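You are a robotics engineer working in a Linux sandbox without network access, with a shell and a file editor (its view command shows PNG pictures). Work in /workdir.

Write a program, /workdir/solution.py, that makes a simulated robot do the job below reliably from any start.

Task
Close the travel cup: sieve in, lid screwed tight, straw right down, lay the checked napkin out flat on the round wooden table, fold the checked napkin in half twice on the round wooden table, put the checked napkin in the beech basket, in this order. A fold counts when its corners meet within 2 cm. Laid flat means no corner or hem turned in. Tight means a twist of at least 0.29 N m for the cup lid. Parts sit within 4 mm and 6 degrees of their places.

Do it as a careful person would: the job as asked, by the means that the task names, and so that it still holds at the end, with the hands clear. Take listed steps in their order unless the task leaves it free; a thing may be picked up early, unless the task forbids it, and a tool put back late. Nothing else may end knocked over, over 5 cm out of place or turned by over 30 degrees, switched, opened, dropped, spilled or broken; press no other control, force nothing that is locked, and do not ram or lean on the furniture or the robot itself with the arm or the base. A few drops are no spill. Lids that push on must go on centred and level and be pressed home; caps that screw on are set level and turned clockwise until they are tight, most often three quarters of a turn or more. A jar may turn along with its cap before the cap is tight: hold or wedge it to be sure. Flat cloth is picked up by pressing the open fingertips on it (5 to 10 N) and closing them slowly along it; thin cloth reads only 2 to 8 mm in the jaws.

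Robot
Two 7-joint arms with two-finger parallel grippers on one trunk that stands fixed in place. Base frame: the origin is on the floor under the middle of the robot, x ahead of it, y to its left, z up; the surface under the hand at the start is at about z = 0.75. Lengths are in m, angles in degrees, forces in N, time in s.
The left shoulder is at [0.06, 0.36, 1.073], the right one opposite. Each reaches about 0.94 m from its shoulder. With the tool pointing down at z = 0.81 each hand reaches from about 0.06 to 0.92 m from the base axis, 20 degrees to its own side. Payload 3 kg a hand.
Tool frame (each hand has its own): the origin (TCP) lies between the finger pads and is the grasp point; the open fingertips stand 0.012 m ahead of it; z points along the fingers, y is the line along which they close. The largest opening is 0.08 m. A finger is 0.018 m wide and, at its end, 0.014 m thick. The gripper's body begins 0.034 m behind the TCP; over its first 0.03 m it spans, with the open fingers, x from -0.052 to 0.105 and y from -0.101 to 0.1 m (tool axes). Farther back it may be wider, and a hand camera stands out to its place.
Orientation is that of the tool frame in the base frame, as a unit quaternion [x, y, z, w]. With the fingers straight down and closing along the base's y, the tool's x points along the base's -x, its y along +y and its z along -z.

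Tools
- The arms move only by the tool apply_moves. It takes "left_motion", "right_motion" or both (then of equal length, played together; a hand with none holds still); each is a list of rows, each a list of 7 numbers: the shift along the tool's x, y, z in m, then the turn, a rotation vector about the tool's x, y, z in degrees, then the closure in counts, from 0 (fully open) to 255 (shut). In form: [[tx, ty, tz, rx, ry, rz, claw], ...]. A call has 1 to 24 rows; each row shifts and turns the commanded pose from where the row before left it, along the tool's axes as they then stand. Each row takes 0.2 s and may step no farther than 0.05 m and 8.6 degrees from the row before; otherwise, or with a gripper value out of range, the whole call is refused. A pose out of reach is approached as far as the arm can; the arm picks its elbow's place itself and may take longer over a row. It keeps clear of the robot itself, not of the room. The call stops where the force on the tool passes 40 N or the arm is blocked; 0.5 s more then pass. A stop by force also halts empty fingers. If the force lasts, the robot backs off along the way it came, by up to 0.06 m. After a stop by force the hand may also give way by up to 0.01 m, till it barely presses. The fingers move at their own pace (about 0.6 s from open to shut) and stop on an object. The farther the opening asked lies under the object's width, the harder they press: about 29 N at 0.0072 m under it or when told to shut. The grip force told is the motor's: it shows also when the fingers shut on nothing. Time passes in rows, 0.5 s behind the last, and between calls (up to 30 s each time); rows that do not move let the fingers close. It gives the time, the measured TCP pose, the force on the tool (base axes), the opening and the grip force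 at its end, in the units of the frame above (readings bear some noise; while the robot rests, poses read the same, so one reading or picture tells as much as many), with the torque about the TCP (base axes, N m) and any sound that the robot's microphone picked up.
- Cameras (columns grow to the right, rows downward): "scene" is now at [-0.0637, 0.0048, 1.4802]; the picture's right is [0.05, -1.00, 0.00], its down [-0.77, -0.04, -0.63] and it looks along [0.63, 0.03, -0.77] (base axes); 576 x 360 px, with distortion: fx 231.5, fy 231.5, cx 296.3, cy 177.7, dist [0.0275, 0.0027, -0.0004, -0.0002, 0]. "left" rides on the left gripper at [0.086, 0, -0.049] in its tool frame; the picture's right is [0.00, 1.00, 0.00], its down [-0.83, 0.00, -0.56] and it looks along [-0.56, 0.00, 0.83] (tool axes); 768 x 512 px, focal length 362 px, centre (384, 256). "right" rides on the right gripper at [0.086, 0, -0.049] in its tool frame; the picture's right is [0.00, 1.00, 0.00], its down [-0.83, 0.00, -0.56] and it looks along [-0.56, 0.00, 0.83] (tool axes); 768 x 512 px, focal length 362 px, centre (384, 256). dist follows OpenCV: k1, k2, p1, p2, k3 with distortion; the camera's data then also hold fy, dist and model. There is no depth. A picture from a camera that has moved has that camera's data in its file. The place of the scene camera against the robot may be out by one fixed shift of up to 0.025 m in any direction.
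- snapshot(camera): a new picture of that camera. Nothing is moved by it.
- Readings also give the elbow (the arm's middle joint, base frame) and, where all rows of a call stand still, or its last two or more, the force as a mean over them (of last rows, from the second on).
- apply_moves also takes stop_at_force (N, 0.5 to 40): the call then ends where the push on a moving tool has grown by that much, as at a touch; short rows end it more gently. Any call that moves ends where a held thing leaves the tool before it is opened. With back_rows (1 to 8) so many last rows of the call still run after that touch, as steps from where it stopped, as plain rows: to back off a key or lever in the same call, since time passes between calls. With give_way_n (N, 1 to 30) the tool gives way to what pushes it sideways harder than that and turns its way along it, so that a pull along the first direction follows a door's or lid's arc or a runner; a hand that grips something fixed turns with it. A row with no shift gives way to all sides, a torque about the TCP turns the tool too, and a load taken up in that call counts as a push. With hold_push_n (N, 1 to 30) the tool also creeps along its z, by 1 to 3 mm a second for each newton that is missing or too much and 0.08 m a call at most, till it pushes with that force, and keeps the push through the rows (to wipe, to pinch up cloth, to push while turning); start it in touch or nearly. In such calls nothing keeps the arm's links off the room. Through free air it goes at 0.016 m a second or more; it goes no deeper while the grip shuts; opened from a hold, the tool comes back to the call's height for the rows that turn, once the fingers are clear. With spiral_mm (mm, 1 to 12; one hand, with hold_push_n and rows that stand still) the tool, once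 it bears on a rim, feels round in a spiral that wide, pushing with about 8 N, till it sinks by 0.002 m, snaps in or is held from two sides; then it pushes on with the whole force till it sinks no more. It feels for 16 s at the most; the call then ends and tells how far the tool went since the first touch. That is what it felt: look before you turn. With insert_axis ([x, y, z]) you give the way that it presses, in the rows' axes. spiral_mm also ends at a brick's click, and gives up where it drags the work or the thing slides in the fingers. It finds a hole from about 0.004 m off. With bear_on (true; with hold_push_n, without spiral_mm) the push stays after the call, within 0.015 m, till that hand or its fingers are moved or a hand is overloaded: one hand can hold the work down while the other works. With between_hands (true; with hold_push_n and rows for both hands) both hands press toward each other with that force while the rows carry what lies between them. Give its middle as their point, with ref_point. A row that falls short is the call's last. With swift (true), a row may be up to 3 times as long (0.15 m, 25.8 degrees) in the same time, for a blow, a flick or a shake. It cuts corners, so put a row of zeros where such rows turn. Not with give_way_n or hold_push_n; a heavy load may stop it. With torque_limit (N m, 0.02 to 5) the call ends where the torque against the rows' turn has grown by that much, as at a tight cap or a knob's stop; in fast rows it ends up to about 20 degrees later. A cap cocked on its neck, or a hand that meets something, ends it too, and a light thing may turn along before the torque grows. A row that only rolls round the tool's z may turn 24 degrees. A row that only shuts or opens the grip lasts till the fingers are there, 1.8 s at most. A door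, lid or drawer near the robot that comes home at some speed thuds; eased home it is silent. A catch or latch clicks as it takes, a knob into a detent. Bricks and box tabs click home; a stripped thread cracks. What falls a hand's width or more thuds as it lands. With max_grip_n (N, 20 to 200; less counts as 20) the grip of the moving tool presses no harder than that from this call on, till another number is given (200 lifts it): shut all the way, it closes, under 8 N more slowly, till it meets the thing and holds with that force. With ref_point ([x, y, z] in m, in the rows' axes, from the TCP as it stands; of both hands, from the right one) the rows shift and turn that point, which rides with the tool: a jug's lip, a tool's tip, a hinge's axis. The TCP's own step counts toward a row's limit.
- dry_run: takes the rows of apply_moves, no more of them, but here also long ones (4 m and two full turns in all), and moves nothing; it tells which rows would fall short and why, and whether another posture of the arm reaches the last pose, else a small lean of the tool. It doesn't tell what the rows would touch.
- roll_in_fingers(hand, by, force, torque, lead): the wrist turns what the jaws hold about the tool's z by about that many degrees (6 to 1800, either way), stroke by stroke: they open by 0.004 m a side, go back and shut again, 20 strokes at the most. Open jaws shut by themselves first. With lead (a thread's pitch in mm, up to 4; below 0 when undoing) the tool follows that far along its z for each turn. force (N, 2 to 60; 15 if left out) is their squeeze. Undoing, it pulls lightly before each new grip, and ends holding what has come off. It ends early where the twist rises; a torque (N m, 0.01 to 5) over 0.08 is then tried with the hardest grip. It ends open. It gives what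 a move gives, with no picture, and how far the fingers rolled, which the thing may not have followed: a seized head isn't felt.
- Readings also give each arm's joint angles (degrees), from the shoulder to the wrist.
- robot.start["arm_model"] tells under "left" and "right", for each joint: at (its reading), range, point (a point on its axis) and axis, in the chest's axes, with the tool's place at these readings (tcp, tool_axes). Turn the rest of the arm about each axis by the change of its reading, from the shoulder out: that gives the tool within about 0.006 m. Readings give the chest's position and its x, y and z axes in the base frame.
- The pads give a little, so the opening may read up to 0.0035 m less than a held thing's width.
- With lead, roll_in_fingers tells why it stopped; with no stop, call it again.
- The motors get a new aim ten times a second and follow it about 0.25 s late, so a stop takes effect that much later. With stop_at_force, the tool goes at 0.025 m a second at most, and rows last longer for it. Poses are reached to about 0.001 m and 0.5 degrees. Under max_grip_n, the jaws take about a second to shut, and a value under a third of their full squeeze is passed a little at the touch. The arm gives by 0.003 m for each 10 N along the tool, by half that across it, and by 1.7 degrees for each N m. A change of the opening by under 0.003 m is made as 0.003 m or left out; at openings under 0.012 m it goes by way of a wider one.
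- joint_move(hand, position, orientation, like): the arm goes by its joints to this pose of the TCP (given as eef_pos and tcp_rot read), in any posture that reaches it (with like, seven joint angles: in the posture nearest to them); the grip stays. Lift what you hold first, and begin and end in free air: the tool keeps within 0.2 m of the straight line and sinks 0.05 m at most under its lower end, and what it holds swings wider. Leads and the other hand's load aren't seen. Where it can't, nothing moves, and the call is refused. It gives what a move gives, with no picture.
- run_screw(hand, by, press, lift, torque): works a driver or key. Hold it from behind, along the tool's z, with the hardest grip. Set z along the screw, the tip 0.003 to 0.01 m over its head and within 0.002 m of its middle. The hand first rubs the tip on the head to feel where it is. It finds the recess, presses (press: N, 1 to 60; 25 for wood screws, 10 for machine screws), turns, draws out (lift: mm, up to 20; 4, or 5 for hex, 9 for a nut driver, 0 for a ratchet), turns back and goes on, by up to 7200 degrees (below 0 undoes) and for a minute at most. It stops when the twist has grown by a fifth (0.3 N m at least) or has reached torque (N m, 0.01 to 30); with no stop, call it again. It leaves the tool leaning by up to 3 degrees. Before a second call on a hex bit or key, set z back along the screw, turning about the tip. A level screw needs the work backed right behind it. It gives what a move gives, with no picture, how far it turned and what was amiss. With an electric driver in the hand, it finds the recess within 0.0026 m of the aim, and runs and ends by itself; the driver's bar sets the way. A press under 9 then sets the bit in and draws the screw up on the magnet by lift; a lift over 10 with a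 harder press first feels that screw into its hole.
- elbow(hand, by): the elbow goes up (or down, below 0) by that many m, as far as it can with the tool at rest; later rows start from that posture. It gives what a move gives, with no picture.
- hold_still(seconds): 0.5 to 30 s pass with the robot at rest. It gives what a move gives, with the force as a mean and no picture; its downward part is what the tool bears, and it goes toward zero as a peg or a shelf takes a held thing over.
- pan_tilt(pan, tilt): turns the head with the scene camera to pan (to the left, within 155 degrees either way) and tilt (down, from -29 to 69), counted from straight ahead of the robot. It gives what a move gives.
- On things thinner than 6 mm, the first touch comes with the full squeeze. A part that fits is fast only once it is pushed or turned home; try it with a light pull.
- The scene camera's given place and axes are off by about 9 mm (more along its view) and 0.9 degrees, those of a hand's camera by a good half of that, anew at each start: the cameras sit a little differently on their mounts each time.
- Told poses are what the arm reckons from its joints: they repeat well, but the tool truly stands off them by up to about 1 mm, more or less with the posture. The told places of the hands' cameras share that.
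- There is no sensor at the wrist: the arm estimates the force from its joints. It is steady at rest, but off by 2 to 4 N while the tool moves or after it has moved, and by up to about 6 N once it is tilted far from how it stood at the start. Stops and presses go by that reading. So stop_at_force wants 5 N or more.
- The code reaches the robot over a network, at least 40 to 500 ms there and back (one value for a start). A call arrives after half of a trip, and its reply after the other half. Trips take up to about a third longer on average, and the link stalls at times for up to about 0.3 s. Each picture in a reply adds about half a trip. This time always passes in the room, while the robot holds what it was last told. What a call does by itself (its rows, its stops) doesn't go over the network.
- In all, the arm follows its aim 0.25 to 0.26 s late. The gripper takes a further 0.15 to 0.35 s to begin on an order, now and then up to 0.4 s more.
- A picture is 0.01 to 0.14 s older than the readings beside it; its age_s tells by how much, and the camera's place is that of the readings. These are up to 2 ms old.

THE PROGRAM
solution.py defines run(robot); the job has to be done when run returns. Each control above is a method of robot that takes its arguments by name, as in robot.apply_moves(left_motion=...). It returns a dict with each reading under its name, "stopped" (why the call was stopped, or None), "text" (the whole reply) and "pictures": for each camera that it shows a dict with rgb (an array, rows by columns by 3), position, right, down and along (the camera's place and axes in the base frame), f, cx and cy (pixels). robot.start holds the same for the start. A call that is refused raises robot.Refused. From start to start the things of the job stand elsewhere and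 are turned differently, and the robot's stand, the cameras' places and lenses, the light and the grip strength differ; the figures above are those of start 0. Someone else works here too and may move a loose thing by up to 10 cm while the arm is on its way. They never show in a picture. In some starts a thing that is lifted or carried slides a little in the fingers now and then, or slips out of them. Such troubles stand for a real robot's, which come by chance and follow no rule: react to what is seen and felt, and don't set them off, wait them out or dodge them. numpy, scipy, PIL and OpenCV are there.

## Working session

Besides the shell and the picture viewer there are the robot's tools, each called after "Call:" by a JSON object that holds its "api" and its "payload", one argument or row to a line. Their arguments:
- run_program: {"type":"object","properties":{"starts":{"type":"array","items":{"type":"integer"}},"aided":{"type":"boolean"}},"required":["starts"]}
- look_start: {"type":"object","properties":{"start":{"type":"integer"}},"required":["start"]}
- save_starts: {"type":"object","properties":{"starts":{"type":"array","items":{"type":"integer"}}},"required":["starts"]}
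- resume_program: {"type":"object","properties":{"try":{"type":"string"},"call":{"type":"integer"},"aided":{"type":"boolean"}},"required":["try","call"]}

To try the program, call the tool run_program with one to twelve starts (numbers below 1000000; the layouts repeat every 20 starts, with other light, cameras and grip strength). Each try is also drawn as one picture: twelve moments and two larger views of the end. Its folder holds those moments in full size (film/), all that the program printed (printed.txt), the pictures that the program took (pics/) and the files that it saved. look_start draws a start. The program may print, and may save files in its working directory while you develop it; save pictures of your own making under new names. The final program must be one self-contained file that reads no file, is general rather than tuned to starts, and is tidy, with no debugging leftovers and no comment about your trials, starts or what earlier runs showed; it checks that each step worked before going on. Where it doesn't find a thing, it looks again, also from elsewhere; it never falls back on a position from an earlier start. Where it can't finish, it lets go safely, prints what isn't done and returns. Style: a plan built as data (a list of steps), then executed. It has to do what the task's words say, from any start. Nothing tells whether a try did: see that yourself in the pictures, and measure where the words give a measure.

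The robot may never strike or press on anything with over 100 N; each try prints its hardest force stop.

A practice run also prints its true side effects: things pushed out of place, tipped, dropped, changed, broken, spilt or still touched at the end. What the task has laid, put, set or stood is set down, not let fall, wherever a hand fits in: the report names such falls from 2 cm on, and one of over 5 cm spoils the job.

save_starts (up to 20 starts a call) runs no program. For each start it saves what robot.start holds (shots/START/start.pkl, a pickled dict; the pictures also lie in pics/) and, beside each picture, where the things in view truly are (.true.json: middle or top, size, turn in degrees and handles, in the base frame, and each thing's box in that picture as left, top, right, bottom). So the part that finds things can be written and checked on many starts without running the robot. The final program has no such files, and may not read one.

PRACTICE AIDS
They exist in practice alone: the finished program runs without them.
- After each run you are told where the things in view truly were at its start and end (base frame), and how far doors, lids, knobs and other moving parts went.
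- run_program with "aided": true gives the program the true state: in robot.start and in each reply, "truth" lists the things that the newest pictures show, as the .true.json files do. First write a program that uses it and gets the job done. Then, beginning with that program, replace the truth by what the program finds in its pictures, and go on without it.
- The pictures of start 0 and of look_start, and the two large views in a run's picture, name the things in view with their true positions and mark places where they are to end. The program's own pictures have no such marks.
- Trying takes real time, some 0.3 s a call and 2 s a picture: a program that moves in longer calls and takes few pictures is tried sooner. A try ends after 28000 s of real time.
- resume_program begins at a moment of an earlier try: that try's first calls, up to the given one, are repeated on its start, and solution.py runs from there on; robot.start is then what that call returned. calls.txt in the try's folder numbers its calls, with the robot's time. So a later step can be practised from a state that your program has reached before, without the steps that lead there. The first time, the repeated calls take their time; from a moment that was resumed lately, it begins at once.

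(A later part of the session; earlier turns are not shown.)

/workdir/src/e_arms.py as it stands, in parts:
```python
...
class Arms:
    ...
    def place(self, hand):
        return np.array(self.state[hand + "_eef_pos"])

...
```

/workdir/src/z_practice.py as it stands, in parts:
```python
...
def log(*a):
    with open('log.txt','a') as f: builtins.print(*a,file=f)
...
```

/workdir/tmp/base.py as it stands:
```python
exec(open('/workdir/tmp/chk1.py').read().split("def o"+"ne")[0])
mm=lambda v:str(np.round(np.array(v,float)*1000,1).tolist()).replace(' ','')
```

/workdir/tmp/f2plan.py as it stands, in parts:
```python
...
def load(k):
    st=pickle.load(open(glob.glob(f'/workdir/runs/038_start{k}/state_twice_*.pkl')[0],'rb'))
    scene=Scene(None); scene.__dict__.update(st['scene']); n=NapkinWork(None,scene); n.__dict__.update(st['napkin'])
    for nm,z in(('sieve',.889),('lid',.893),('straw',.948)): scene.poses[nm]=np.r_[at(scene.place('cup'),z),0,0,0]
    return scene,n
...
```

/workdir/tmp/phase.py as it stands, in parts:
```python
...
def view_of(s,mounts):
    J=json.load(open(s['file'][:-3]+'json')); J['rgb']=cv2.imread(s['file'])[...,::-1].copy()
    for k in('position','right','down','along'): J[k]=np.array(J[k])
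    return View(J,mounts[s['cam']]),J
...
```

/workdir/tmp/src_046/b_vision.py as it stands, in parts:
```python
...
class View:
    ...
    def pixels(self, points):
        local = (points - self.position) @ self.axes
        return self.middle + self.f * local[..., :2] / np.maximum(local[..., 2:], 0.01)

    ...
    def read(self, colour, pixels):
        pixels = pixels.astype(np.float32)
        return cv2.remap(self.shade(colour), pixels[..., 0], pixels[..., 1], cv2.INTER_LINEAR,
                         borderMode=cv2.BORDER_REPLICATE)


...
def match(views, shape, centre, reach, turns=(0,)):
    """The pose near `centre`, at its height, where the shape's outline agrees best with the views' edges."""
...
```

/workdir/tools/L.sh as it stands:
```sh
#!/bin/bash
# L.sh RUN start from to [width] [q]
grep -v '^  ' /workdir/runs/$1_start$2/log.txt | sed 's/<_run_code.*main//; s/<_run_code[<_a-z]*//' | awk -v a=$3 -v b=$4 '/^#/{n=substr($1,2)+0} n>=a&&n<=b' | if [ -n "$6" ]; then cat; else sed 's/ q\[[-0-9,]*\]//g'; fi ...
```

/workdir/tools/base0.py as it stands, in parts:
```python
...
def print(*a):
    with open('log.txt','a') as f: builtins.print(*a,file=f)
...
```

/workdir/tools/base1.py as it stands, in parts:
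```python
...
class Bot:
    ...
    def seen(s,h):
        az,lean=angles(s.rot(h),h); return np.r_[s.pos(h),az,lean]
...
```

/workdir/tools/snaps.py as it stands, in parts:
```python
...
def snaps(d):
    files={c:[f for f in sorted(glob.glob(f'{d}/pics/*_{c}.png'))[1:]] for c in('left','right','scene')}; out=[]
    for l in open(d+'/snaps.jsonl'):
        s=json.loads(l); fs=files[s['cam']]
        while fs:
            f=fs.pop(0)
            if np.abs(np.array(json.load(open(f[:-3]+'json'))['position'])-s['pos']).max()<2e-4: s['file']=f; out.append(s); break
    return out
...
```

```bash
cd /workdir; for k in 409 400 405; do n=$(grep "STEP fold the napkin twice" runs/050_start$k/log.txt | head -1 | awk '{print $NF}'); echo == $k $n; tools/L.sh 050 $k $((n+14)) $((n+58)) 210 | grep -v "travel<\|land<unroll\|HEMS"; done | cut -c1-190; cat tmp/top.py | head -30
```

```text
== 409 186
#200 t434 land<take_up<scoop l[399,-280,768] F[0,2,0] T0.03 w0.08 g0 r[419,-418,766] F[0,-2,3] T0.27 w0.08 g0 
#201 t436 land<take_up<scoop l[399,-280,763] F[-4,6,10] T-0.17 w0.08 g0 r[419,-418,763] F[0,-2,4] T0.28 w0.08 g0 
#202 t440 take_up<scoop<take_end l[436,-283,763] F[-4,1,21] T-0.01 w0.0056 g21 r[456,-416,764] F[-2,-1,21] T0.16 w0.0036 g19 
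#203 t442 take_up<scoop<take_end l[436,-279,770] F[1,-1,-2] T0.06 w0.0024 g41 r[455,-415,776] F[0,2,0] T0.14 w0.0028 g41 
#204 t444 take_end<fold_twice l[320,-284,778] F[0,-1,-1] T0.01 w0.0024 g41 r[340,-421,778] F[1,0,1] T0.31 w0.0028 g41 
#205 PIC left gathered<gathered<carry_over [[605,-433,758],[342,-430,789],[338,-417,766],[601,-427,756]] 0.42 0.802
SAY l [45]
#206 PIC right gathered<gathered<carry_over [[605,-433,758],[343,-430,789],[338,-417,766],[601,-427,756]] 0.42 0.802
SAY r [67]
#207 t449 carry_over<carry_over<fold_twice l[501,-280,801] F[1,0,0] T-0.06 w0.0024 g41 r[508,-419,802] F[1,5,1] T0.26 w0.0028 g41 
#208 PIC right see_far_corner<see<carry_over [[605,-433,757],[508,-429,812],[509,-416,789],[601,-427,756]] 0.25 0.824
SAY d [102,-10]
SAY flap,stag [64,23] psi -0.3
#209 t452 lay_end<fold_twice l[562,-277,770] F[-2,-2,2] T-0.06 w0.0024 g41 r[547,-415,771] F[1,4,3] T0.08 w0.0028 g41 
#210 t454 lay_end<fold_twice l[563,-277,767] F[-1,-4,1] T-0.09 w0.0024 g41 r[547,-415,770] F[2,4,5] T0.09 w0.0028 g41 
#211 PIC right see_far_corner<see<lay_end [[619,-431,755],[547,-424,781],[548,-412,757],[614,-426,754]] 0.24 0.793
SAY d [75,-12]
#212 t455 lay_end<fold_twice l[563,-277,773] F[-1,-1,-3] T-0.12 w0.0024 g41 r[547,-415,776] F[3,5,1] T0.05 w0.0028 g41 
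#213 t458 lay_end<fold_twice l[562,-276,769] F[0,0,1] T-0.04 w0.0024 g41 r[557,-414,770] F[-1,3,5] T0.07 w0.0028 g41 
#214 t459 lay_end<fold_twice l[563,-276,765] F[0,0,0] T-0.15 w0.0024 g41 r[557,-414,770] F[-1,3,6] T0.06 w0.0028 g41 
#215 PIC right see_far_corner<see<lay_end [[628,-432,754],[557,-424,781],[558,-411,757],[623,-427,753]] 0.23 0.793
SAY d [72,-15]
#216 t460 lay_end<fold_twice l[564,-276,770] F[0,0,-1] T-0.14 w0.0024 g41 r[557,-414,776] F[0,2,1] T-0.02 w0.0028 g41 
#217 t463 lay_end<fold_twice l[573,-278,769] F[-1,-1,0] T-0.01 w0.0024 g41 r[564,-416,771] F[2,4,3] T0.14 w0.0028 g40 
#218 t464 lay_end<fold_twice l[574,-279,765] F[-2,0,5] T-0.04 w0.0024 g41 r[564,-416,770] F[2,3,5] T0.16 w0.0028 g41 
#219 PIC right see_far_corner<see<lay_end [[635,-432,754],[564,-426,781],[565,-413,757],[630,-427,753]] 0.23 0.793
SAY d [72,-12]
#220 t466 lay_end<fold_twice l[573,-279,769] F[-1,-3,-1] T-0.16 w0.0024 g41 r[564,-417,776] F[2,3,0] T0.13 w0.0028 g40 
#221 t468 lay_end<fold_twice l[594,-278,768] F[-1,1,0] T-0.02 w0.0392 g0 r[583,-416,774] F[1,-1,2] T0.28 w0.0396 g0 
#222 t470 lay_end<fold_twice l[593,-278,828] F[1,2,-2] T-0.17 w0.0392 g0 r[583,-416,828] F[2,-1,1] T0.01 w0.0396 g0 
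#223 t472 lift_off<lay_end<fold_twice l[565,-249,967] F[0,4,0] T-0.17 w0.0392 g0 r[555,-446,968] F[0,-2,1] T0.22 w0.0396 g0 
#228 t485 unroll<fold_twice r[584,-346,765] F[-1,-2,12] T0.2 w0.0296 g0 
#229 t488 unroll<fold_twice r[598,-346,765] F[-3,0,13] T0.12 w0.0568 g0 
#230 t489 unroll<fold_twice r[597,-347,823] F[0,-1,1] T0.09 w0.0568 g0 
#234 t500 unroll<fold_twice r[587,-282,765] F[-2,0,12] T0.14 w0.03 g0 
#235 t502 unroll<fold_twice r[597,-281,765] F[0,0,13] T0.1 w0.0496 g0 
#236 t504 unroll<fold_twice r[597,-284,825] F[0,0,-1] T0.13 w0.05 g0 
#240 t514 unroll<fold_twice r[578,-415,766] F[2,0,11] T0.14 w0.0304 g0 
#241 t517 unroll<fold_twice r[595,-414,765] F[0,-3,14] T0.16 w0.0632 g0 
#242 t519 unroll<fold_twice r[594,-415,824] F[0,0,1] T-0.12 w0.0636 g0 
#244 t526 swing<set_elbow<look r[420,-509,1000] F[1,-2,1] T0.19 w0.0796 g0 
== 400 196
#210 t417 land<take_up<scoop l[456,-279,768] F[-1,0,1] T0.06 w0.08 g0 r[464,-416,768] F[0,-1,2] T0.01 w0.08 g0 
#211 t418 land<take_up<scoop l[457,-279,763] F[-3,2,8] T0.04 w0.08 g0 r[464,-416,763] F[-1,-2,3] T0.0 w0.08 g0 
#212 t422 take_up<scoop<take_end l[493,-283,764] F[-6,-2,22] T-0.07 w0.0049 g22 r[500,-413,764] F[-6,-2,21] T0.06 w0.0058 g18 
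#213 t424 take_up<scoop<take_end l[493,-278,770] F[-2,-3,1] T0.03 w0.0035 g32 r[500,-413,776] F[0,1,0] T0.12 w0.0038 g32 
#214 t427 take_end<fold_twice l[331,-284,778] F[-1,-5,0] T0.0 w0.0035 g32 r[337,-419,779] F[1,3,1] T-0.03 w0.0038 g32 
#215 PIC left gathered<gathered<carry_over [[604,-423,761],[336,-431,767],[336,-426,766],[589,-414,760]] 0.41 0.798
SAY l [67]
#216 PIC right gathered<gathered<carry_over [[604,-423,761],[336,-431,767],[336,-426,766],[589,-414,760]] 0.41 0.798
SAY r [66]
#217 t432 carry_over<carry_over<fold_twice l[499,-283,801] F[-1,-6,1] T0.05 w0.0035 g32 r[505,-419,802] F[-2,1,1] T0.11 w0.0038 g32 
#218 PIC right see_far_corner<see<carry_over [[604,-423,761],[505,-431,791],[506,-427,789],[589,-414,760]] 0.26 0.821
SAY d [109,3]
SAY flap,stag [61,0] psi 2.4
#219 t434 lay_end<fold_twice l[542,-269,770] F[0,-5,1] T0.09 w0.0035 g32 r[553,-404,770] F[-1,2,1] T-0.11 w0.0038 g32 
#220 t436 lay_end<fold_twice l[543,-269,766] F[-2,-5,5] T0.03 w0.0035 g32 r[554,-404,767] F[-2,3,2] T-0.07 w0.0038 g32 
#221 PIC right see_far_corner<see<lay_end [[605,-423,754],[554,-417,756],[555,-412,754],[594,-416,751]] 0.24 0.786
SAY d [52,-16]
#222 t437 lay_end<fold_twice l[542,-269,772] F[-1,-5,-1] T0.03 w0.0035 g32 r[553,-404,774] F[-1,1,-1] T-0.11 w0.0038 g32 
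#223 t439 lay_end<fold_twice l[534,-273,769] F[0,-3,1] T0.0 w0.0035 g32 r[546,-409,770] F[-2,1,2] T0.04 w0.0038 g32 
#224 t441 lay_end<fold_twice l[535,-274,766] F[-1,-1,6] T0.03 w0.0035 g32 r[546,-409,768] F[-1,1,2] T0.07 w0.0038 g32 
#225 PIC right see_far_corner<see<lay_end [[606,-423,752],[548,-421,756],[548,-417,755],[595,-416,751]] 0.25 0.787
SAY d [58,-14]
#226 t443 lay_end<fold_twice l[554,-272,767] F[-5,-2,6] T0.0 w0.0403 g0 r[566,-408,768] F[-3,-2,4] T-0.02 w0.0394 g0 
#227 t445 lay_end<fold_twice l[554,-272,824] F[-1,-2,0] T0.05 w0.0403 g0 r[565,-409,826] F[-1,-1,0] T-0.06 w0.0394 g0 
#228 t446 lift_off<lay_end<fold_twice l[526,-243,964] F[-2,-2,0] T0.06 w0.0403 g0 r[536,-437,966] F[0,-1,0] T-0.06 w0.0394 g0 
#233 t460 unroll<fold_twice r[555,-340,765] F[0,-1,12] T-0.11 w0.0296 g0 
#234 t462 unroll<fold_twice r[565,-339,765] F[-4,-1,12] T0.03 w0.0499 g0 
#235 t463 unroll<fold_twice r[565,-341,824] F[-1,0,0] T0.06 w0.0502 g0 
#239 t473 unroll<fold_twice r[550,-276,765] F[1,0,10] T-0.15 w0.0293 g0 
#240 t476 unroll<fold_twice r[560,-276,765] F[-4,-1,15] T-0.05 w0.049 g0 
#241 t477 unroll<fold_twice r[560,-277,824] F[1,-1,0] T-0.08 w0.0496 g0 
#245 t487 unroll<fold_twice r[561,-407,765] F[1,-2,14] T-0.05 w0.0302 g0 
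#246 t490 unroll<fold_twice r[571,-407,765] F[-4,-3,14] T-0.04 w0.0493 g0 
#247 t491 unroll<fold_twice r[570,-408,825] F[0,-3,-2] T-0.19 w0.0496 g0 
#249 t497 swing<set_elbow<look r[468,-462,998] F[0,-2,0] T-0.14 w0.0798 g0 
#251 PIC right look<packet<is_packet [[607,-420,751],[616,-415,751],[613,-414,752],[597,-415,751]] 0.26 0.768
SAY F2 19 [10,-5,0],[19,0,0],[16,1,1] 0.768 [597,-415]
STEP even out the napkin's second fold 251
#253 PIC right look<packet<packet_hems [[607,-420,751],[616,-415,751],[613,-414,752],[597,-415,751]] 0.26 0.768
== 405 286
#300 t578 land<take_up<scoop l[411,-225,768] F[-1,-2,0] T0.0 w0.0797 g0 r[403,-372,767] F[-2,-1,2] T-0.02 w0.0801 g0 
#301 t580 land<take_up<scoop l[412,-225,763] F[-2,2,9] T-0.09 w0.0797 g1 r[403,-372,763] F[-3,-2,6] T-0.02 w0.0799 g0 
#302 t584 take_up<scoop<take_end l[448,-228,763] F[-5,-3,22] T0.1 w0.0041 g19 r[439,-370,764] F[-5,-2,21] T-0.04 w0.0048 g18 
#303 t586 take_up<scoop<take_end l[449,-224,770] F[1,-2,1] T0.06 w0.0031 g30 r[440,-371,776] F[0,-1,1] T-0.16 w0.0027 g30 
#304 t591 take_end<fold_twice l[289,-229,778] F[0,-2,1] T0.09 w0.0031 g30 r[280,-375,778] F[0,-2,2] T-0.16 w0.0027 g30 
#305 PIC left gathered<gathered<carry_over [[563,-367,751],[279,-377,776],[279,-375,774],[560,-365,751]] 0.43 0.801
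SAY l [71]
#306 PIC right gathered<gathered<carry_over [[563,-367,751],[279,-377,776],[279,-375,774],[560,-365,751]] 0.43 0.801
SAY r [51]
#307 t596 carry_over<carry_over<fold_twice l[456,-222,801] F[-2,-2,-1] T0.11 w0.0031 g30 r[461,-368,802] F[-2,1,2] T-0.15 w0.0027 g30 
#308 PIC right see_far_corner<see<carry_over [[563,-367,751],[462,-371,800],[462,-368,797],[560,-366,751]] 0.27 0.824
SAY d [101,-2]
SAY flap,stag [50,-23] psi 3.1
#309 t598 lay_end<fold_twice l[476,-216,769] F[0,-2,0] T0.13 w0.0031 g30 r[511,-358,770] F[-1,1,1] T0.03 w0.0027 g30 
#310 t600 lay_end<fold_twice l[477,-216,765] F[1,0,5] T0.2 w0.0031 g30 r[512,-358,766] F[0,1,2] T-0.01 w0.0027 g30 
#311 PIC right see_far_corner<see<lay_end [[564,-367,752],[512,-360,764],[512,-358,761],[561,-365,751]] 0.26 0.788
SAY d [51,-13]
#312 t602 lay_end<fold_twice l[495,-216,767] F[-2,-1,5] T0.13 w0.0405 g1 r[531,-356,767] F[-1,-2,5] T-0.05 w0.0398 g0 
#313 t604 lay_end<fold_twice l[495,-214,824] F[1,0,-1] T0.0 w0.0401 g0 r[531,-357,826] F[-1,-1,1] T-0.24 w0.0396 g0 
#314 t606 lift_off<lay_end<fold_twice l[467,-186,964] F[0,-1,0] T-0.14 w0.0401 g0 r[503,-386,966] F[0,0,1] T-0.14 w0.0396 g0 
#319 t616 unroll<fold_twice r[475,-287,769] F[-2,0,3] T-0.21 w0.0726 g0 stopped in row 9 (right hand): the force on the tool passed its limit at 40 N (the readings are from after the stop)
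#320 t621 unroll<fold_twice r[523,-286,765] F[-4,-2,12] T-0.08 w0.0541 g0 
#321 t622 unroll<fold_twice r[521,-286,825] F[0,-1,-2] T-0.12 w0.0542 g0 
#325 t633 unroll<fold_twice r[494,-221,765] F[1,1,11] T-0.06 w0.0303 g0 
#326 t635 unroll<fold_twice r[512,-220,764] F[-2,-1,14] T0.0 w0.0649 g0 
#327 t637 unroll<fold_twice r[510,-221,824] F[-1,0,1] T-0.04 w0.0649 g0 
#331 t648 unroll<fold_twice r[526,-358,766] F[1,0,12] T-0.12 w0.0304 g0 
#332 t650 unroll<fold_twice r[532,-358,765] F[-3,-1,14] T-0.1 w0.0428 g1 
#333 t652 unroll<fold_twice r[530,-357,827] F[0,1,1] T-0.17 w0.0427 g0 
#335 t656 swing<set_elbow<look r[419,-410,998] F[-1,0,1] T0.0 w0.0796 g0 
#337 PIC right look<packet<is_packet [[558,-367,752],[557,-360,759],[553,-361,757],[554,-365,751]] 0.27 0.762
SAY F2 10 [4,-2,1],[3,5,8],[-1,4,6] 0.762 [554,-365]
STEP even out the napkin's second fold 337
#339 PIC right look<packet<packet_hems [[558,-367,752],[557,-360,759],[553,-361,757],[554,-365,751]] 0.27 0.762
#341 PIC right look<packet<packet_hems [[558,-367,752],[557,-360,759],[553,-361,757],[554,-365,751]] 0.27 0.762
SAY F2 10 [4,-2,1],[3,5,8],[-1,4,6] 0.762 [554,-365]
SIDES [171,182,168,166] 25
SAY Could not even out the napkin's second fold: it does not look right
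#342 t667 let_go l[398,43,999] F[-2,-1,-1] T-0.05 w0.05 g0 r[540,-302,1030] F[0,0,1] T-0.08 w0.0496 g0 
STEP even out the napkin's second fold 342
#344 PIC right look<packet<packet_hems [[558,-367,752],[557,-360,759],[553,-361,757],[554,-365,751]] 0.27 0.762
"""top.py RUN cols size(m) start:call,... -> rectified top views (far is up) in tmp/m.png"""
exec(open('/workdir/tmp/base.py').read())
run,cols,size=sys.argv[1],int(sys.argv[2]),float(sys.argv[3]); N=int(1560/cols); ims=[]
for a in sys.argv[4:]:
    k,c=a.split(':'); d=f'/workdir/runs/{run}_start{k}' if '_' not in k else f'/workdir/runs/{k}'; S=snaps(d)
    try: M=pickle.load(open(sorted(glob.glob(d+'/state_flat*')+glob.glob(d+'/state_once*'))[0],'rb'))['scene']['mounts']
    except IndexError: M={h:np.zeros(6) for h in HANDS}
    for x in c.split(','):
        t,_,i=x.partition('@'); m=[s for s in S if (s['call']==int(x) if x.isdigit() else t in s['tag'])]
        for s in (m if not i else m[int(i):][:1]):
            v,J=view_of(s,M); nk=next((y for y in s['truth'] if 'napkin' in y['name']),None)
            if nk is None: continue
            c0=np.array(nk['centre']); g=np.linspace(size/2,-size/2,N); P=np.stack([*np.meshgrid(c0[0]+g,c0[1]+g,indexing='ij'),np.full((N,N),.752)],-1)
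            px=v.pixels(P).astype(np.float32); im=cv2.remap(cv2.imread(s['file']),px[...,0],px[...,1],cv2.INTER_CUBIC)
            for nm,p in zip('ABCD',T(s)):
                q=(int((c0[1]+size/2-p[1])/size*N),int((c0[0]+size/2-p[0])/size*N)); cv2.circle(im,q,2,(0,0,255),-1); cv2.putText(im,nm,(q[0]+3,q[1]+14),0,.5,(255,0,0),2)
            cv2.putText(im,f"{k} #{s['call']} {nk['lies_open']}",(4,16),0,.55,(0,255,255),2); ims.append(im)
while len(ims)%cols: ims.append(ims[0]*0)
cv2.imwrite('/workdir/tmp/m.png',np.vstack([np.hstack(ims[i:i+cols]) for i in range(0,len(ims),cols)]))
```

```bash
cd /workdir; python3 tmp/top.py 050 4 0.42 409:look\<fold_twice,206,208,211,219,packet@0 400:look\<fold_twice,216 && ls runs/050_start409/film | head -20
```

```text
00_0s.png
01_20s.png
02_47s.png
03_80s.png
04_105s.png
05_136s.png
06_176s.png
07_222s.png
08_281s.png
09_353s.png
10_449s.png
11_545s.png
```

View /workdir/tmp/m.png

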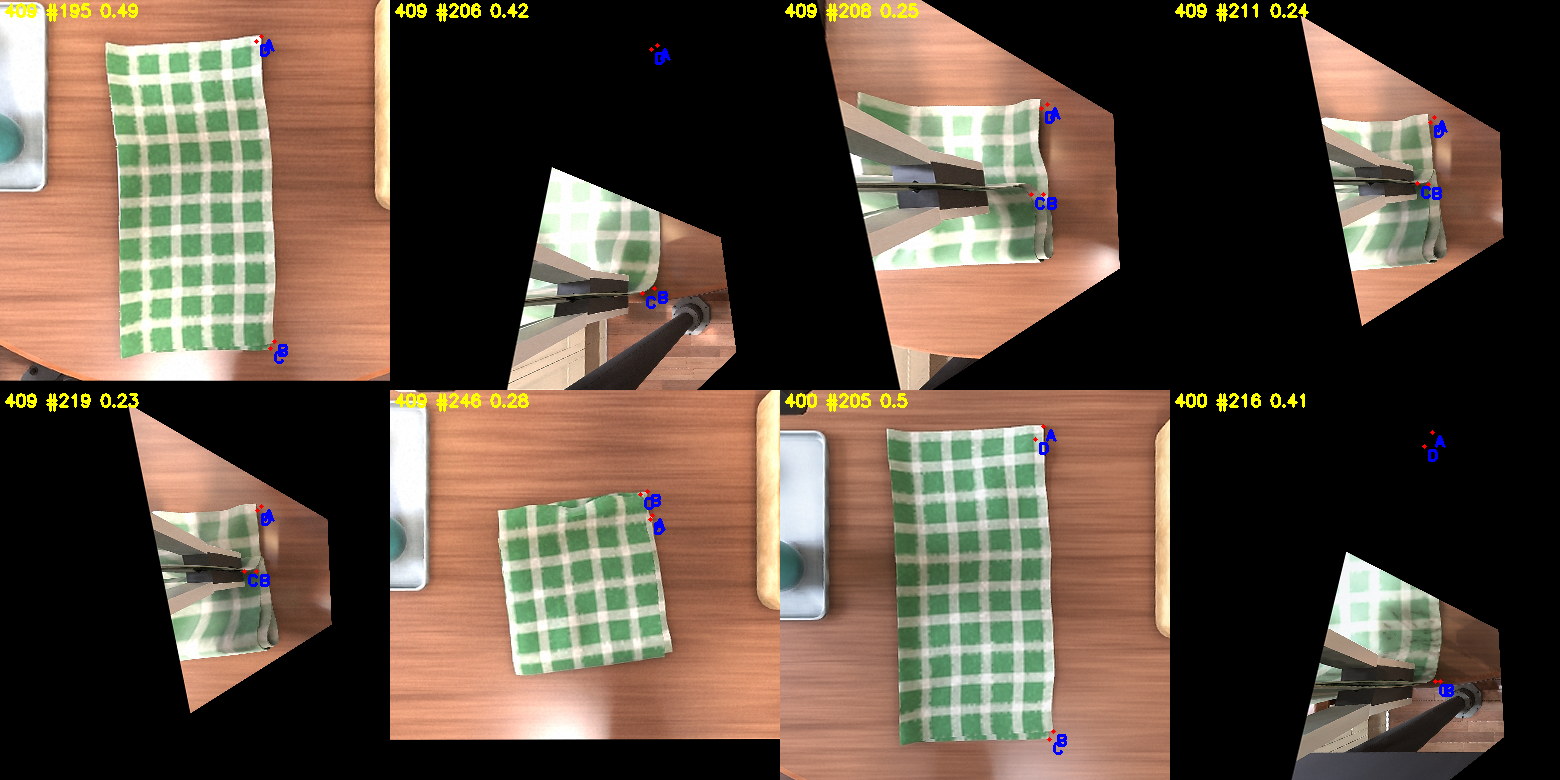

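```bash
cd /workdir; cat > tmp/raw.py <<'E'
exec(open('/workdir/tmp/base.py').read())
run,cols=sys.argv[1],int(sys.argv[2]); W=1560//cols; ims=[]
for a in sys.argv[3:]:
    k,c=a.split(':'); d=f'/workdir/runs/{run}_start{k}' if '_' not in k else f'/workdir/runs/{k}'; S=snaps(d)
    for x in c.split(','):
        t,_,i=x.partition('@'); m=[s for s in S if (s['call']==int(x) if x.isdigit() else t in s['tag'])]
        for s in (m if not i else m[int(i):][:1]):
            im=cv2.resize(cv2.imread(s['file']),(W,W*2//3),interpolation=cv2.INTER_AREA); cv2.putText(im,f"{k} #{s['call']} {s['cam']}",(4,16),0,.55,(0,0,255),2); ims.append(im)
while len(ims)%cols: ims.append(ims[0]*0)
cv2.imwrite('/workdir/tmp/m.png',np.vstack([np.hstack(ims[i:i+cols]) for i in range(0,len(ims),cols)]))
E
python3 tmp/raw.py 050 3 409:205,208,211 413:228,231,234 414:gathered@0,see_far@0,see_far@1 047_start312:gathered@0,see_far@0,see_far@1
```

```text
(no output)
```

View /workdir/tmp/m.png

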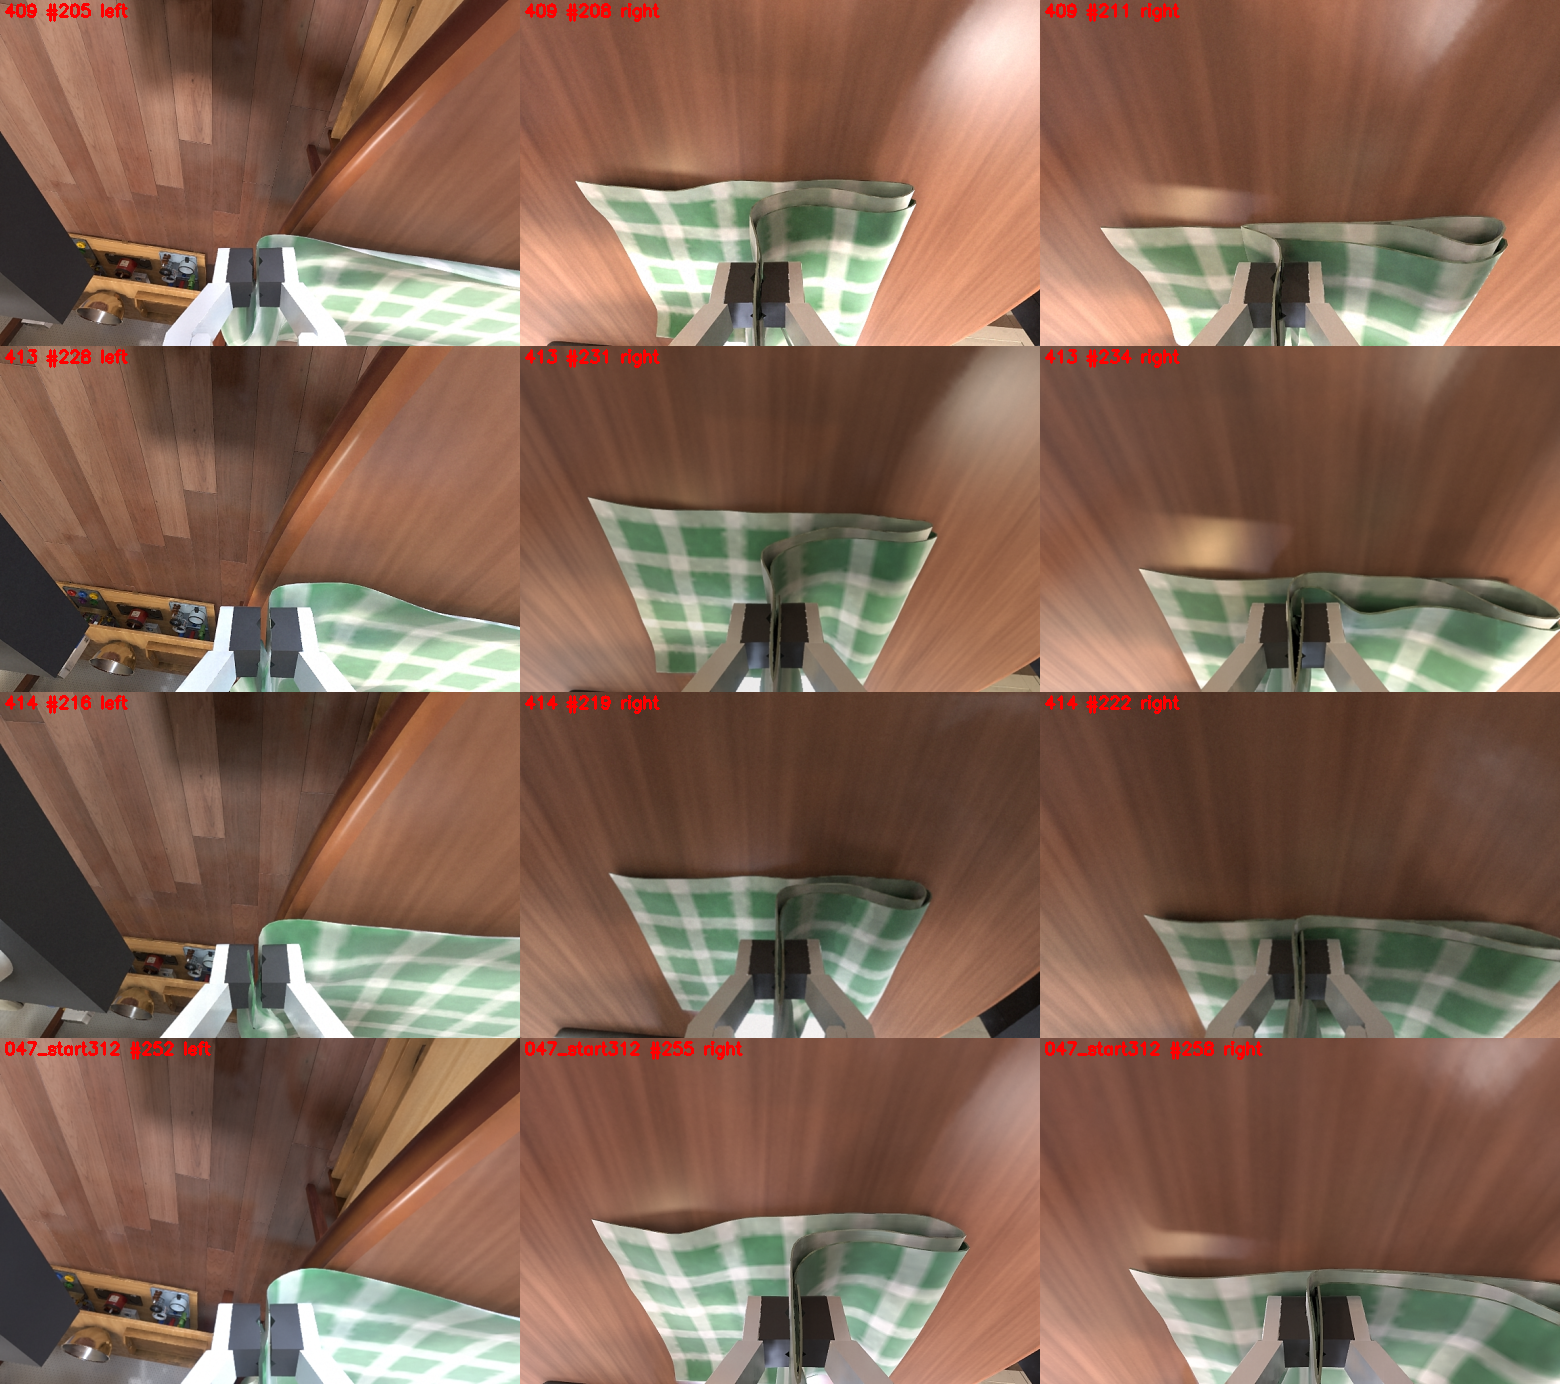

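```bash
cd /workdir; python3 - <<'E'
import cv2
im=cv2.imread('runs/050_start409/film/10_449s.png'); print(im.shape)
E
cat > tmp/left.py <<'E'
exec(open('/workdir/tmp/base.py').read())
ims=[]
for a in sys.argv[1:]:
    d='/workdir/runs/'+a; S=snaps(d)
    M=pickle.load(open(sorted(glob.glob(d+'/state_flat*')+glob.glob(d+'/state_once*'))[0],'rb'))['scene']['mounts']
    for s in [s for s in S if 'gathered' in s['tag']][:2]:
        v,J=view_of(s,M); h=np.array(s[s['cam']+'_eef_pos']); N=390
        gx=np.linspace(.2,0,N); gy=np.linspace(.1,-.1,N); P=np.stack([*np.meshgrid(h[0]+gx,h[1]+gy,indexing='ij'),np.full((N,N),.753)],-1)
        px=v.pixels(P).astype(np.float32); im=cv2.remap(cv2.imread(s['file']),px[...,0],px[...,1],cv2.INTER_CUBIC)
        cv2.putText(im,f"{a} {s['cam']}",(4,16),0,.55,(0,255,255),2); ims.append(im)
while len(ims)%4: ims.append(ims[0]*0)
cv2.imwrite('/workdir/tmp/m.png',np.vstack([np.hstack(ims[i:i+4]) for i in range(0,len(ims),4)]))
E
python3 tmp/left.py 050_start409 050_start413 050_start414 050_start405 047_start312 050_start400; grep -n "def seam" -A22 src/d_napkin.py
```

```text
(400, 640, 3)
18:def seam(view, point, along, across, from_white, others=()):
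19-    """How far along from a point the pattern starts anew, as at a white hem or as at a green one.
20-
21-    The stripes are read over two checks' length round the point, on a band that runs across from it.
22-    """
23-    s, t = np.meshgrid(np.arange(-1, 1, 0.02) * CHECK, np.arange(0.003, 0.029, 0.001))
24-    pixels = view.pixels(point + s[..., None] * along + t[..., None] * across)
25-    tone = np.ma.masked_array(view.read(green, pixels), ~view.shows(pixels, others))
26-    pallor = (tone.mean(1, keepdims=True) - tone).filled(0)
27-    stripe = np.angle(np.sum(pallor * np.exp(2j * np.pi * s / CHECK))) / (2 * np.pi) * CHECK
28-    return wrap(stripe + (-0.5 if from_white else 0.5) * STRIPE, 0, CHECK)
29-
30-
31-class Napkin:
32-    """The napkin as one view shows it: its outline at height z, counter-clockwise in 1 mm steps."""
33-
34-    def __init__(self, view, near, others=(), z=TABLE + 0.001, colour=pale):
35-        self.view, self.z, self.others = view, z, list(others)
36-        ground = grid(at(near, z), 0.35, 0.001)
37-        pixels = view.pixels(ground)
38-        free = view.shows(pixels, self.others).astype(np.uint8)
39-        checks = cv2.morphologyEx(free & (view.read(green, pixels) > 0.035), cv2.MORPH_OPEN, np.ones((3, 3)))
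40-        if checks.sum() < 500:
```

View /workdir/tmp/m.png

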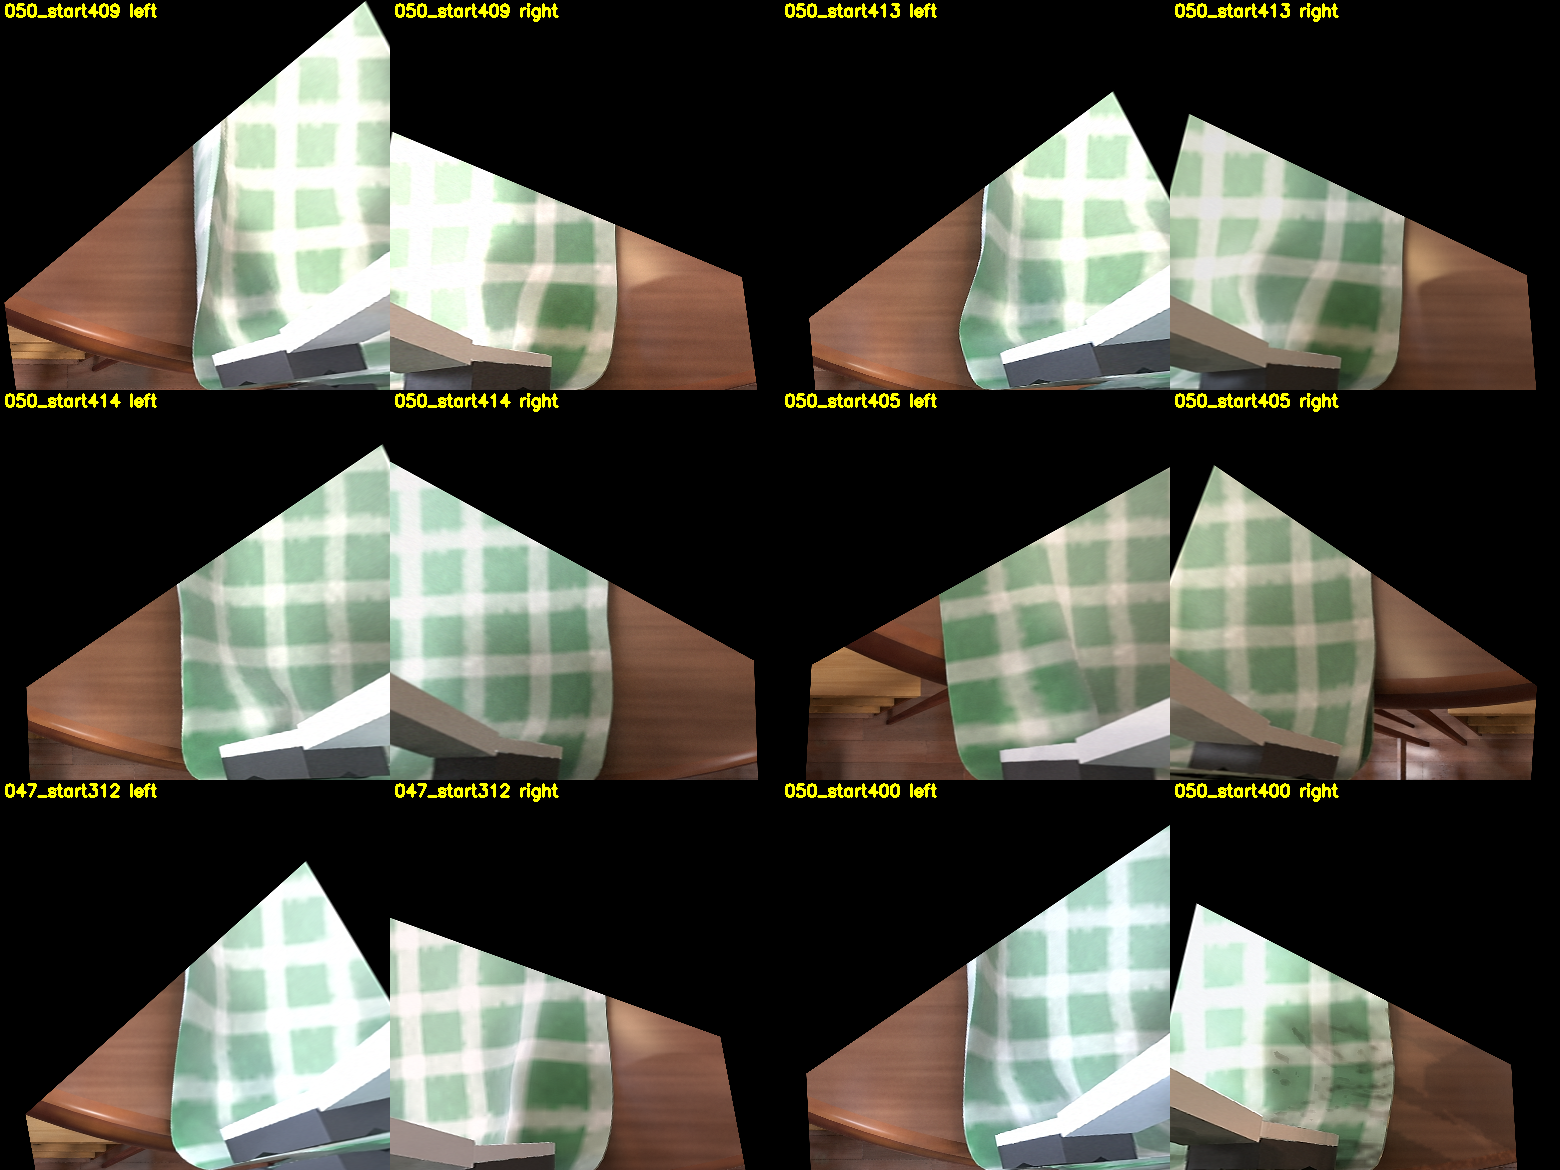

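View /workdir/runs/050_start409/film/10_449s.png

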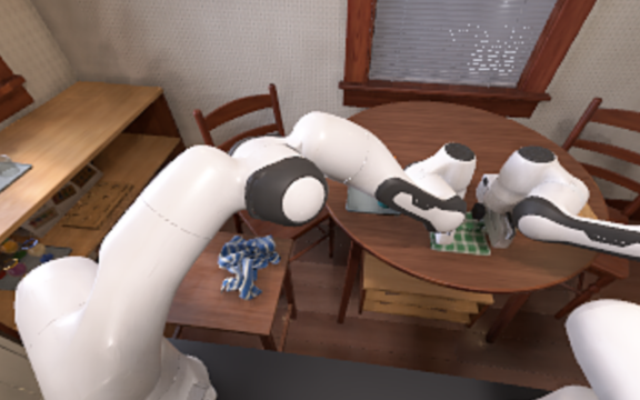

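```bash
cd /workdir; python3 - <<'E'
import glob,re,ast,numpy as np
rows=[]
for f in sorted(glob.glob('runs/04[0-9]_start*/log.txt')+glob.glob('runs/050_start*/log.txt')):
    L=open(f).read().split('\n'); hem=None; last=None; seen=set()
    for l in L:
        if l.startswith('HEMS'): hem=ast.literal_eval(l[5:l.index(']')+1])
        m=re.match(r'SAY (F2|IN) (\d+) (\S+)',l)
        if m: last=m
        if l.startswith('SAY F1'): last=None
        if l.startswith('SIDES') and last and last.group(1) not in seen:
            seen.add(last.group(1)); s=np.array(ast.literal_eval(l[6:l.index(']')+1]))-165; sp=int(last.group(2))
            old=np.hypot(max(hem[0],2*(s[1]-3.5)),max(hem[1],s[0]-2)); new=np.hypot(max(hem[0],s[1]+s[3]-7),max(hem[1],s[0]-2))
            rows.append((sp,f[5:17],last.group(1),last.group(3),hem,s.tolist(),l.split()[-1],round(old),round(new)))
for r in sorted(rows,reverse=True):
    if r[0]>=14 or r[-2]>=17 or r[-1]>=17: print(*r)
print(len(rows))
E
grep -n "def hems" -B22 -A14 src/d_napkin.py
```

```text
227 041_start109 IN [-12,-24,0],[-32,-225,5],[-26,-222,6] [4, 3] [2, 135, -21, 103] 37 263 231
74 047_start310 F2 [50,-55,0],[54,-38,0],[55,-43,0] [3, 10] [5, 7, 6, 10] 25 12 14
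63 044_start203 IN [-3,-1,0],[7,38,34],[9,56,25] [5, 9] [-1, 1, 5, 4] 19 10 10
50 044_start215 F2 [16,-26,-1],[50,1,-3],[46,0,-3] [5, 8] [16, 7, 11, 9] 25 16 17
43 045_start12/ F2 [22,-8,-3],[42,8,-3],[40,16,-2] [4, 15] [9, 11, 8, 5] 25 21 17
42 044_start215 IN [-23,-13,1],[5,-42,-4],[3,-37,-4] [3, 18] [13, 3, 13, 5] 25 18 18
40 041_start109 F2 [6,-8,0],[40,4,0],[33,10,1] [5, 5] [2, 24, 8, 14] 28 41 31
33 041_start115 F2 [2,-7,1],[31,9,0],[26,6,0] [4, 1] [3, 20, 6, 11] 26 33 24
31 050_start409 F2 [4,-3,1],[30,3,6],[27,10,4] [7, 1] [-1, 16, 7, 17] 27 25 26
29 044_start211 F2 [15,-25,0],[24,-16,0],[25,-12,1] [6, 13] [12, 7, 7, 8] 25 15 15
27 041_start116 F2 [5,-6,0],[27,3,3],[26,3,3] [4, 4] [3, 14, 7, 11] 25 21 18
26 042_start3/l F2 [19,-18,-1],[23,-11,-1],[23,-10,3] [5, 7] [3, 7, 6, 7] 25 10 10
24 041_start116 IN [-1,-1,1],[6,-22,6],[7,-19,6] [5, 12] [2, 11, 7, 8] 25 19 17
22 044_start211 IN [-18,-13,2],[-8,-17,8],[-4,-16,8] [1, 16] [9, 4, 5, 5] 25 16 16
20 044_start212 F2 [5,-2,1],[20,4,0],[18,6,1] [4, 9] [-1, 9, 6, 10] 25 14 15
20 044_start207 F2 [7,-9,0],[16,-12,2],[15,-9,3] [5, 5] [6, 7, 7, 8] 25 9 9
20 041_start105 F2 [8,-2,0],[12,15,4],[9,12,4] [6, 13] [15, 11, 5, 5] 25 20 16
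19 050_start400 F2 [10,-5,0],[19,0,0],[16,1,1] [5, 6] [2, 8, 5, 5] 25 11 8
19 042_start3/l IN [-11,-15,1],[-6,-18,1],[-7,-13,7] [5, 8] [3, 10, 1, -2] 24 15 9
19 041_start100 F2 [9,-3,0],[7,12,2],[5,-6,8] [3, -1] [4, 7, 5, 7] 25 7 7
18 045_start9/l IN [-3,-2,0],[-4,5,9],[-7,14,7] [15, 3] [-3, 5, 5, 1] 25 15 15
18 044_start212 IN [0,-1,1],[5,-17,0],[7,-12,2] [4, 10] [-1, 7, 3, 5] 25 12 11
18 041_start105 IN [-1,-3,1],[15,-5,8],[14,-1,7] [2, 16] [13, 3, 4, 1] 25 16 16
17 047_start307 IN [-4,-3,0],[6,-3,8],[9,4,8] [7, 14] [6, 1, 4, 2] 25 16 16
16 047_start303 IN [-6,-1,1],[1,3,13],[1,8,12] [9, 7] [11, 0, 5, 10] 25 13 13
16 045_start9/l F2 [4,-6,0],[-1,-8,7],[-10,-10,6] [12, 3] [9, 6, 5, 5] 25 14 14
16 045_start7/l IN [-6,-1,2],[-6,9,11],[-2,12,10] [11, 7] [-3, 3, 5, 1] 25 13 13
16 042_start9/l IN [-1,-2,1],[-2,3,11],[0,8,14] [7, 5] [-2, 3, 3, 6] 25 9 9
16 042_start15/ F2 [6,-2,1],[5,-13,3],[-2,-16,2] [7, 1] [14, 11, 7, 4] 26 19 14
16 041_start117 IN [-4,-3,1],[8,-3,2],[12,-1,3] [2, 16] [9, 4, 4, 1] 25 16 16
16 041_start111 F2 [5,-9,0],[15,-5,2],[12,-4,3] [4, 7] [4, 12, 7, 9] 25 18 16
16 041_start100 IN [0,-5,0],[10,-4,4],[-3,3,9] [5, 2] [-2, 3, 4, 8] 25 5 5
15 045_start7/l F2 [0,-9,0],[-9,-11,5],[-9,-5,6] [10, 5] [5, 5, 5, 5] 25 11 11
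14 041_start117 F2 [4,-7,0],[10,2,1],[10,5,2] [5, 11] [9, 9, 7, 6] 25 16 14
14 041_start112 IN [-4,0,1],[4,-4,1],[10,-2,3] [0, 13] [3, 4, 6, 1] 25 13 13
14 041_start112 F2 [3,-5,0],[9,0,1],[8,8,2] [5, 11] [5, 9, 6, 4] 25 16 13
11 047_start307 F2 [3,-6,0],[6,2,1],[-2,3,5] [9, 10] [4, 12, 6, 8] 25 20 16
11 042_start5/l F2 [7,-3,1],[10,0,4],[4,-1,3] [7, 2] [2, 12, 7, 4] 25 17 9
10 050_start405 F2 [4,-2,1],[3,5,8],[-1,4,6] [9, 6] [6, 17, 3, 1] 25 28 13
10 045_start5/l F2 [4,-3,1],[4,0,9],[-2,-1,7] [11, 2] [3, 13, 7, 4] 23 19 11
106
96-        this, opposite = (self.is_green(self.outline[self.normals @ way > 0.9] - 0.005 * way).mean()
97-                          for way in (outward, -outward))
98-        return this < opposite
99-
100-    def top_corner(self, tip, inward, white_hems):
101-        """The corner of the top layer near a corner of the outline, and how well the checks there bear it out.
102-
103-        `inward` holds the azimuths that lead in from the layer's two hems, `white_hems` the kinds of these.
104-        """
105-        s, t = np.meshgrid(np.arange(-0.004, 0.125, 0.001), np.arange(-0.008, 0.09, 0.001), indexing="ij")
106-        u, v = s[:70, :70] - s.min(), t[:70, :70] - t.min()
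107-        fade = np.exp(-np.hypot(u, v) / 0.04)
108-        checks = np.float32(((band(u, white_hems[0]) & band(v, white_hems[1])) - 0.5) * fade / fade.sum())
109-        best = (-np.inf, None, 0.0)
110-        for skews in itertools.product((-6, 0, 6), repeat=2):
111-            points = tip + s[..., None] * unit(inward[0] + skews[0]) + t[..., None] * unit(inward[1] + skews[1])
112-            agree = 0.5 + 2 * cv2.matchTemplate(np.float32(self.is_green(points) - 0.5), checks, cv2.TM_CCORR)
113-            worth = agree - 3.5 * s[:len(agree), :1]
114-            cell = np.unravel_index(worth.argmax(), worth.shape)
115-            best = max(best, (worth[cell], points[cell], agree[cell]), key=lambda found: found[0])
116-        return best[1:]
117-
118:    def hems(self, tip, inward, white_hems):
119-        """How the layers meet at the two hems next to a corner of the outline."""
120-        top, support = self.top_corner(tip, inward, white_hems)
121-        if support < 0.7:
122-            raise Failed("the top layer's corner is not to be seen")
123-        ways = [unit(azimuth) for azimuth in inward]
124-        places = [self.edge(top + 0.02 * way + 0.016 * other, -way) for way, other in (ways, ways[::-1])]
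125-        return [Hem(place, -way, (top - place) @ way) for place, way in zip(places, ways)]
126-
127-    def edge(self, point, outward, band=0.008):
128-        """The outline's farthest place from `point` in a direction."""
129-        offsets = self.outline - point
130-        near = (np.abs(offsets @ np.cross(UP, outward)) < band) & (offsets @ outward > 0)
131-        if not near.any():
132-            raise Failed("the napkin does not lie where it should")
```

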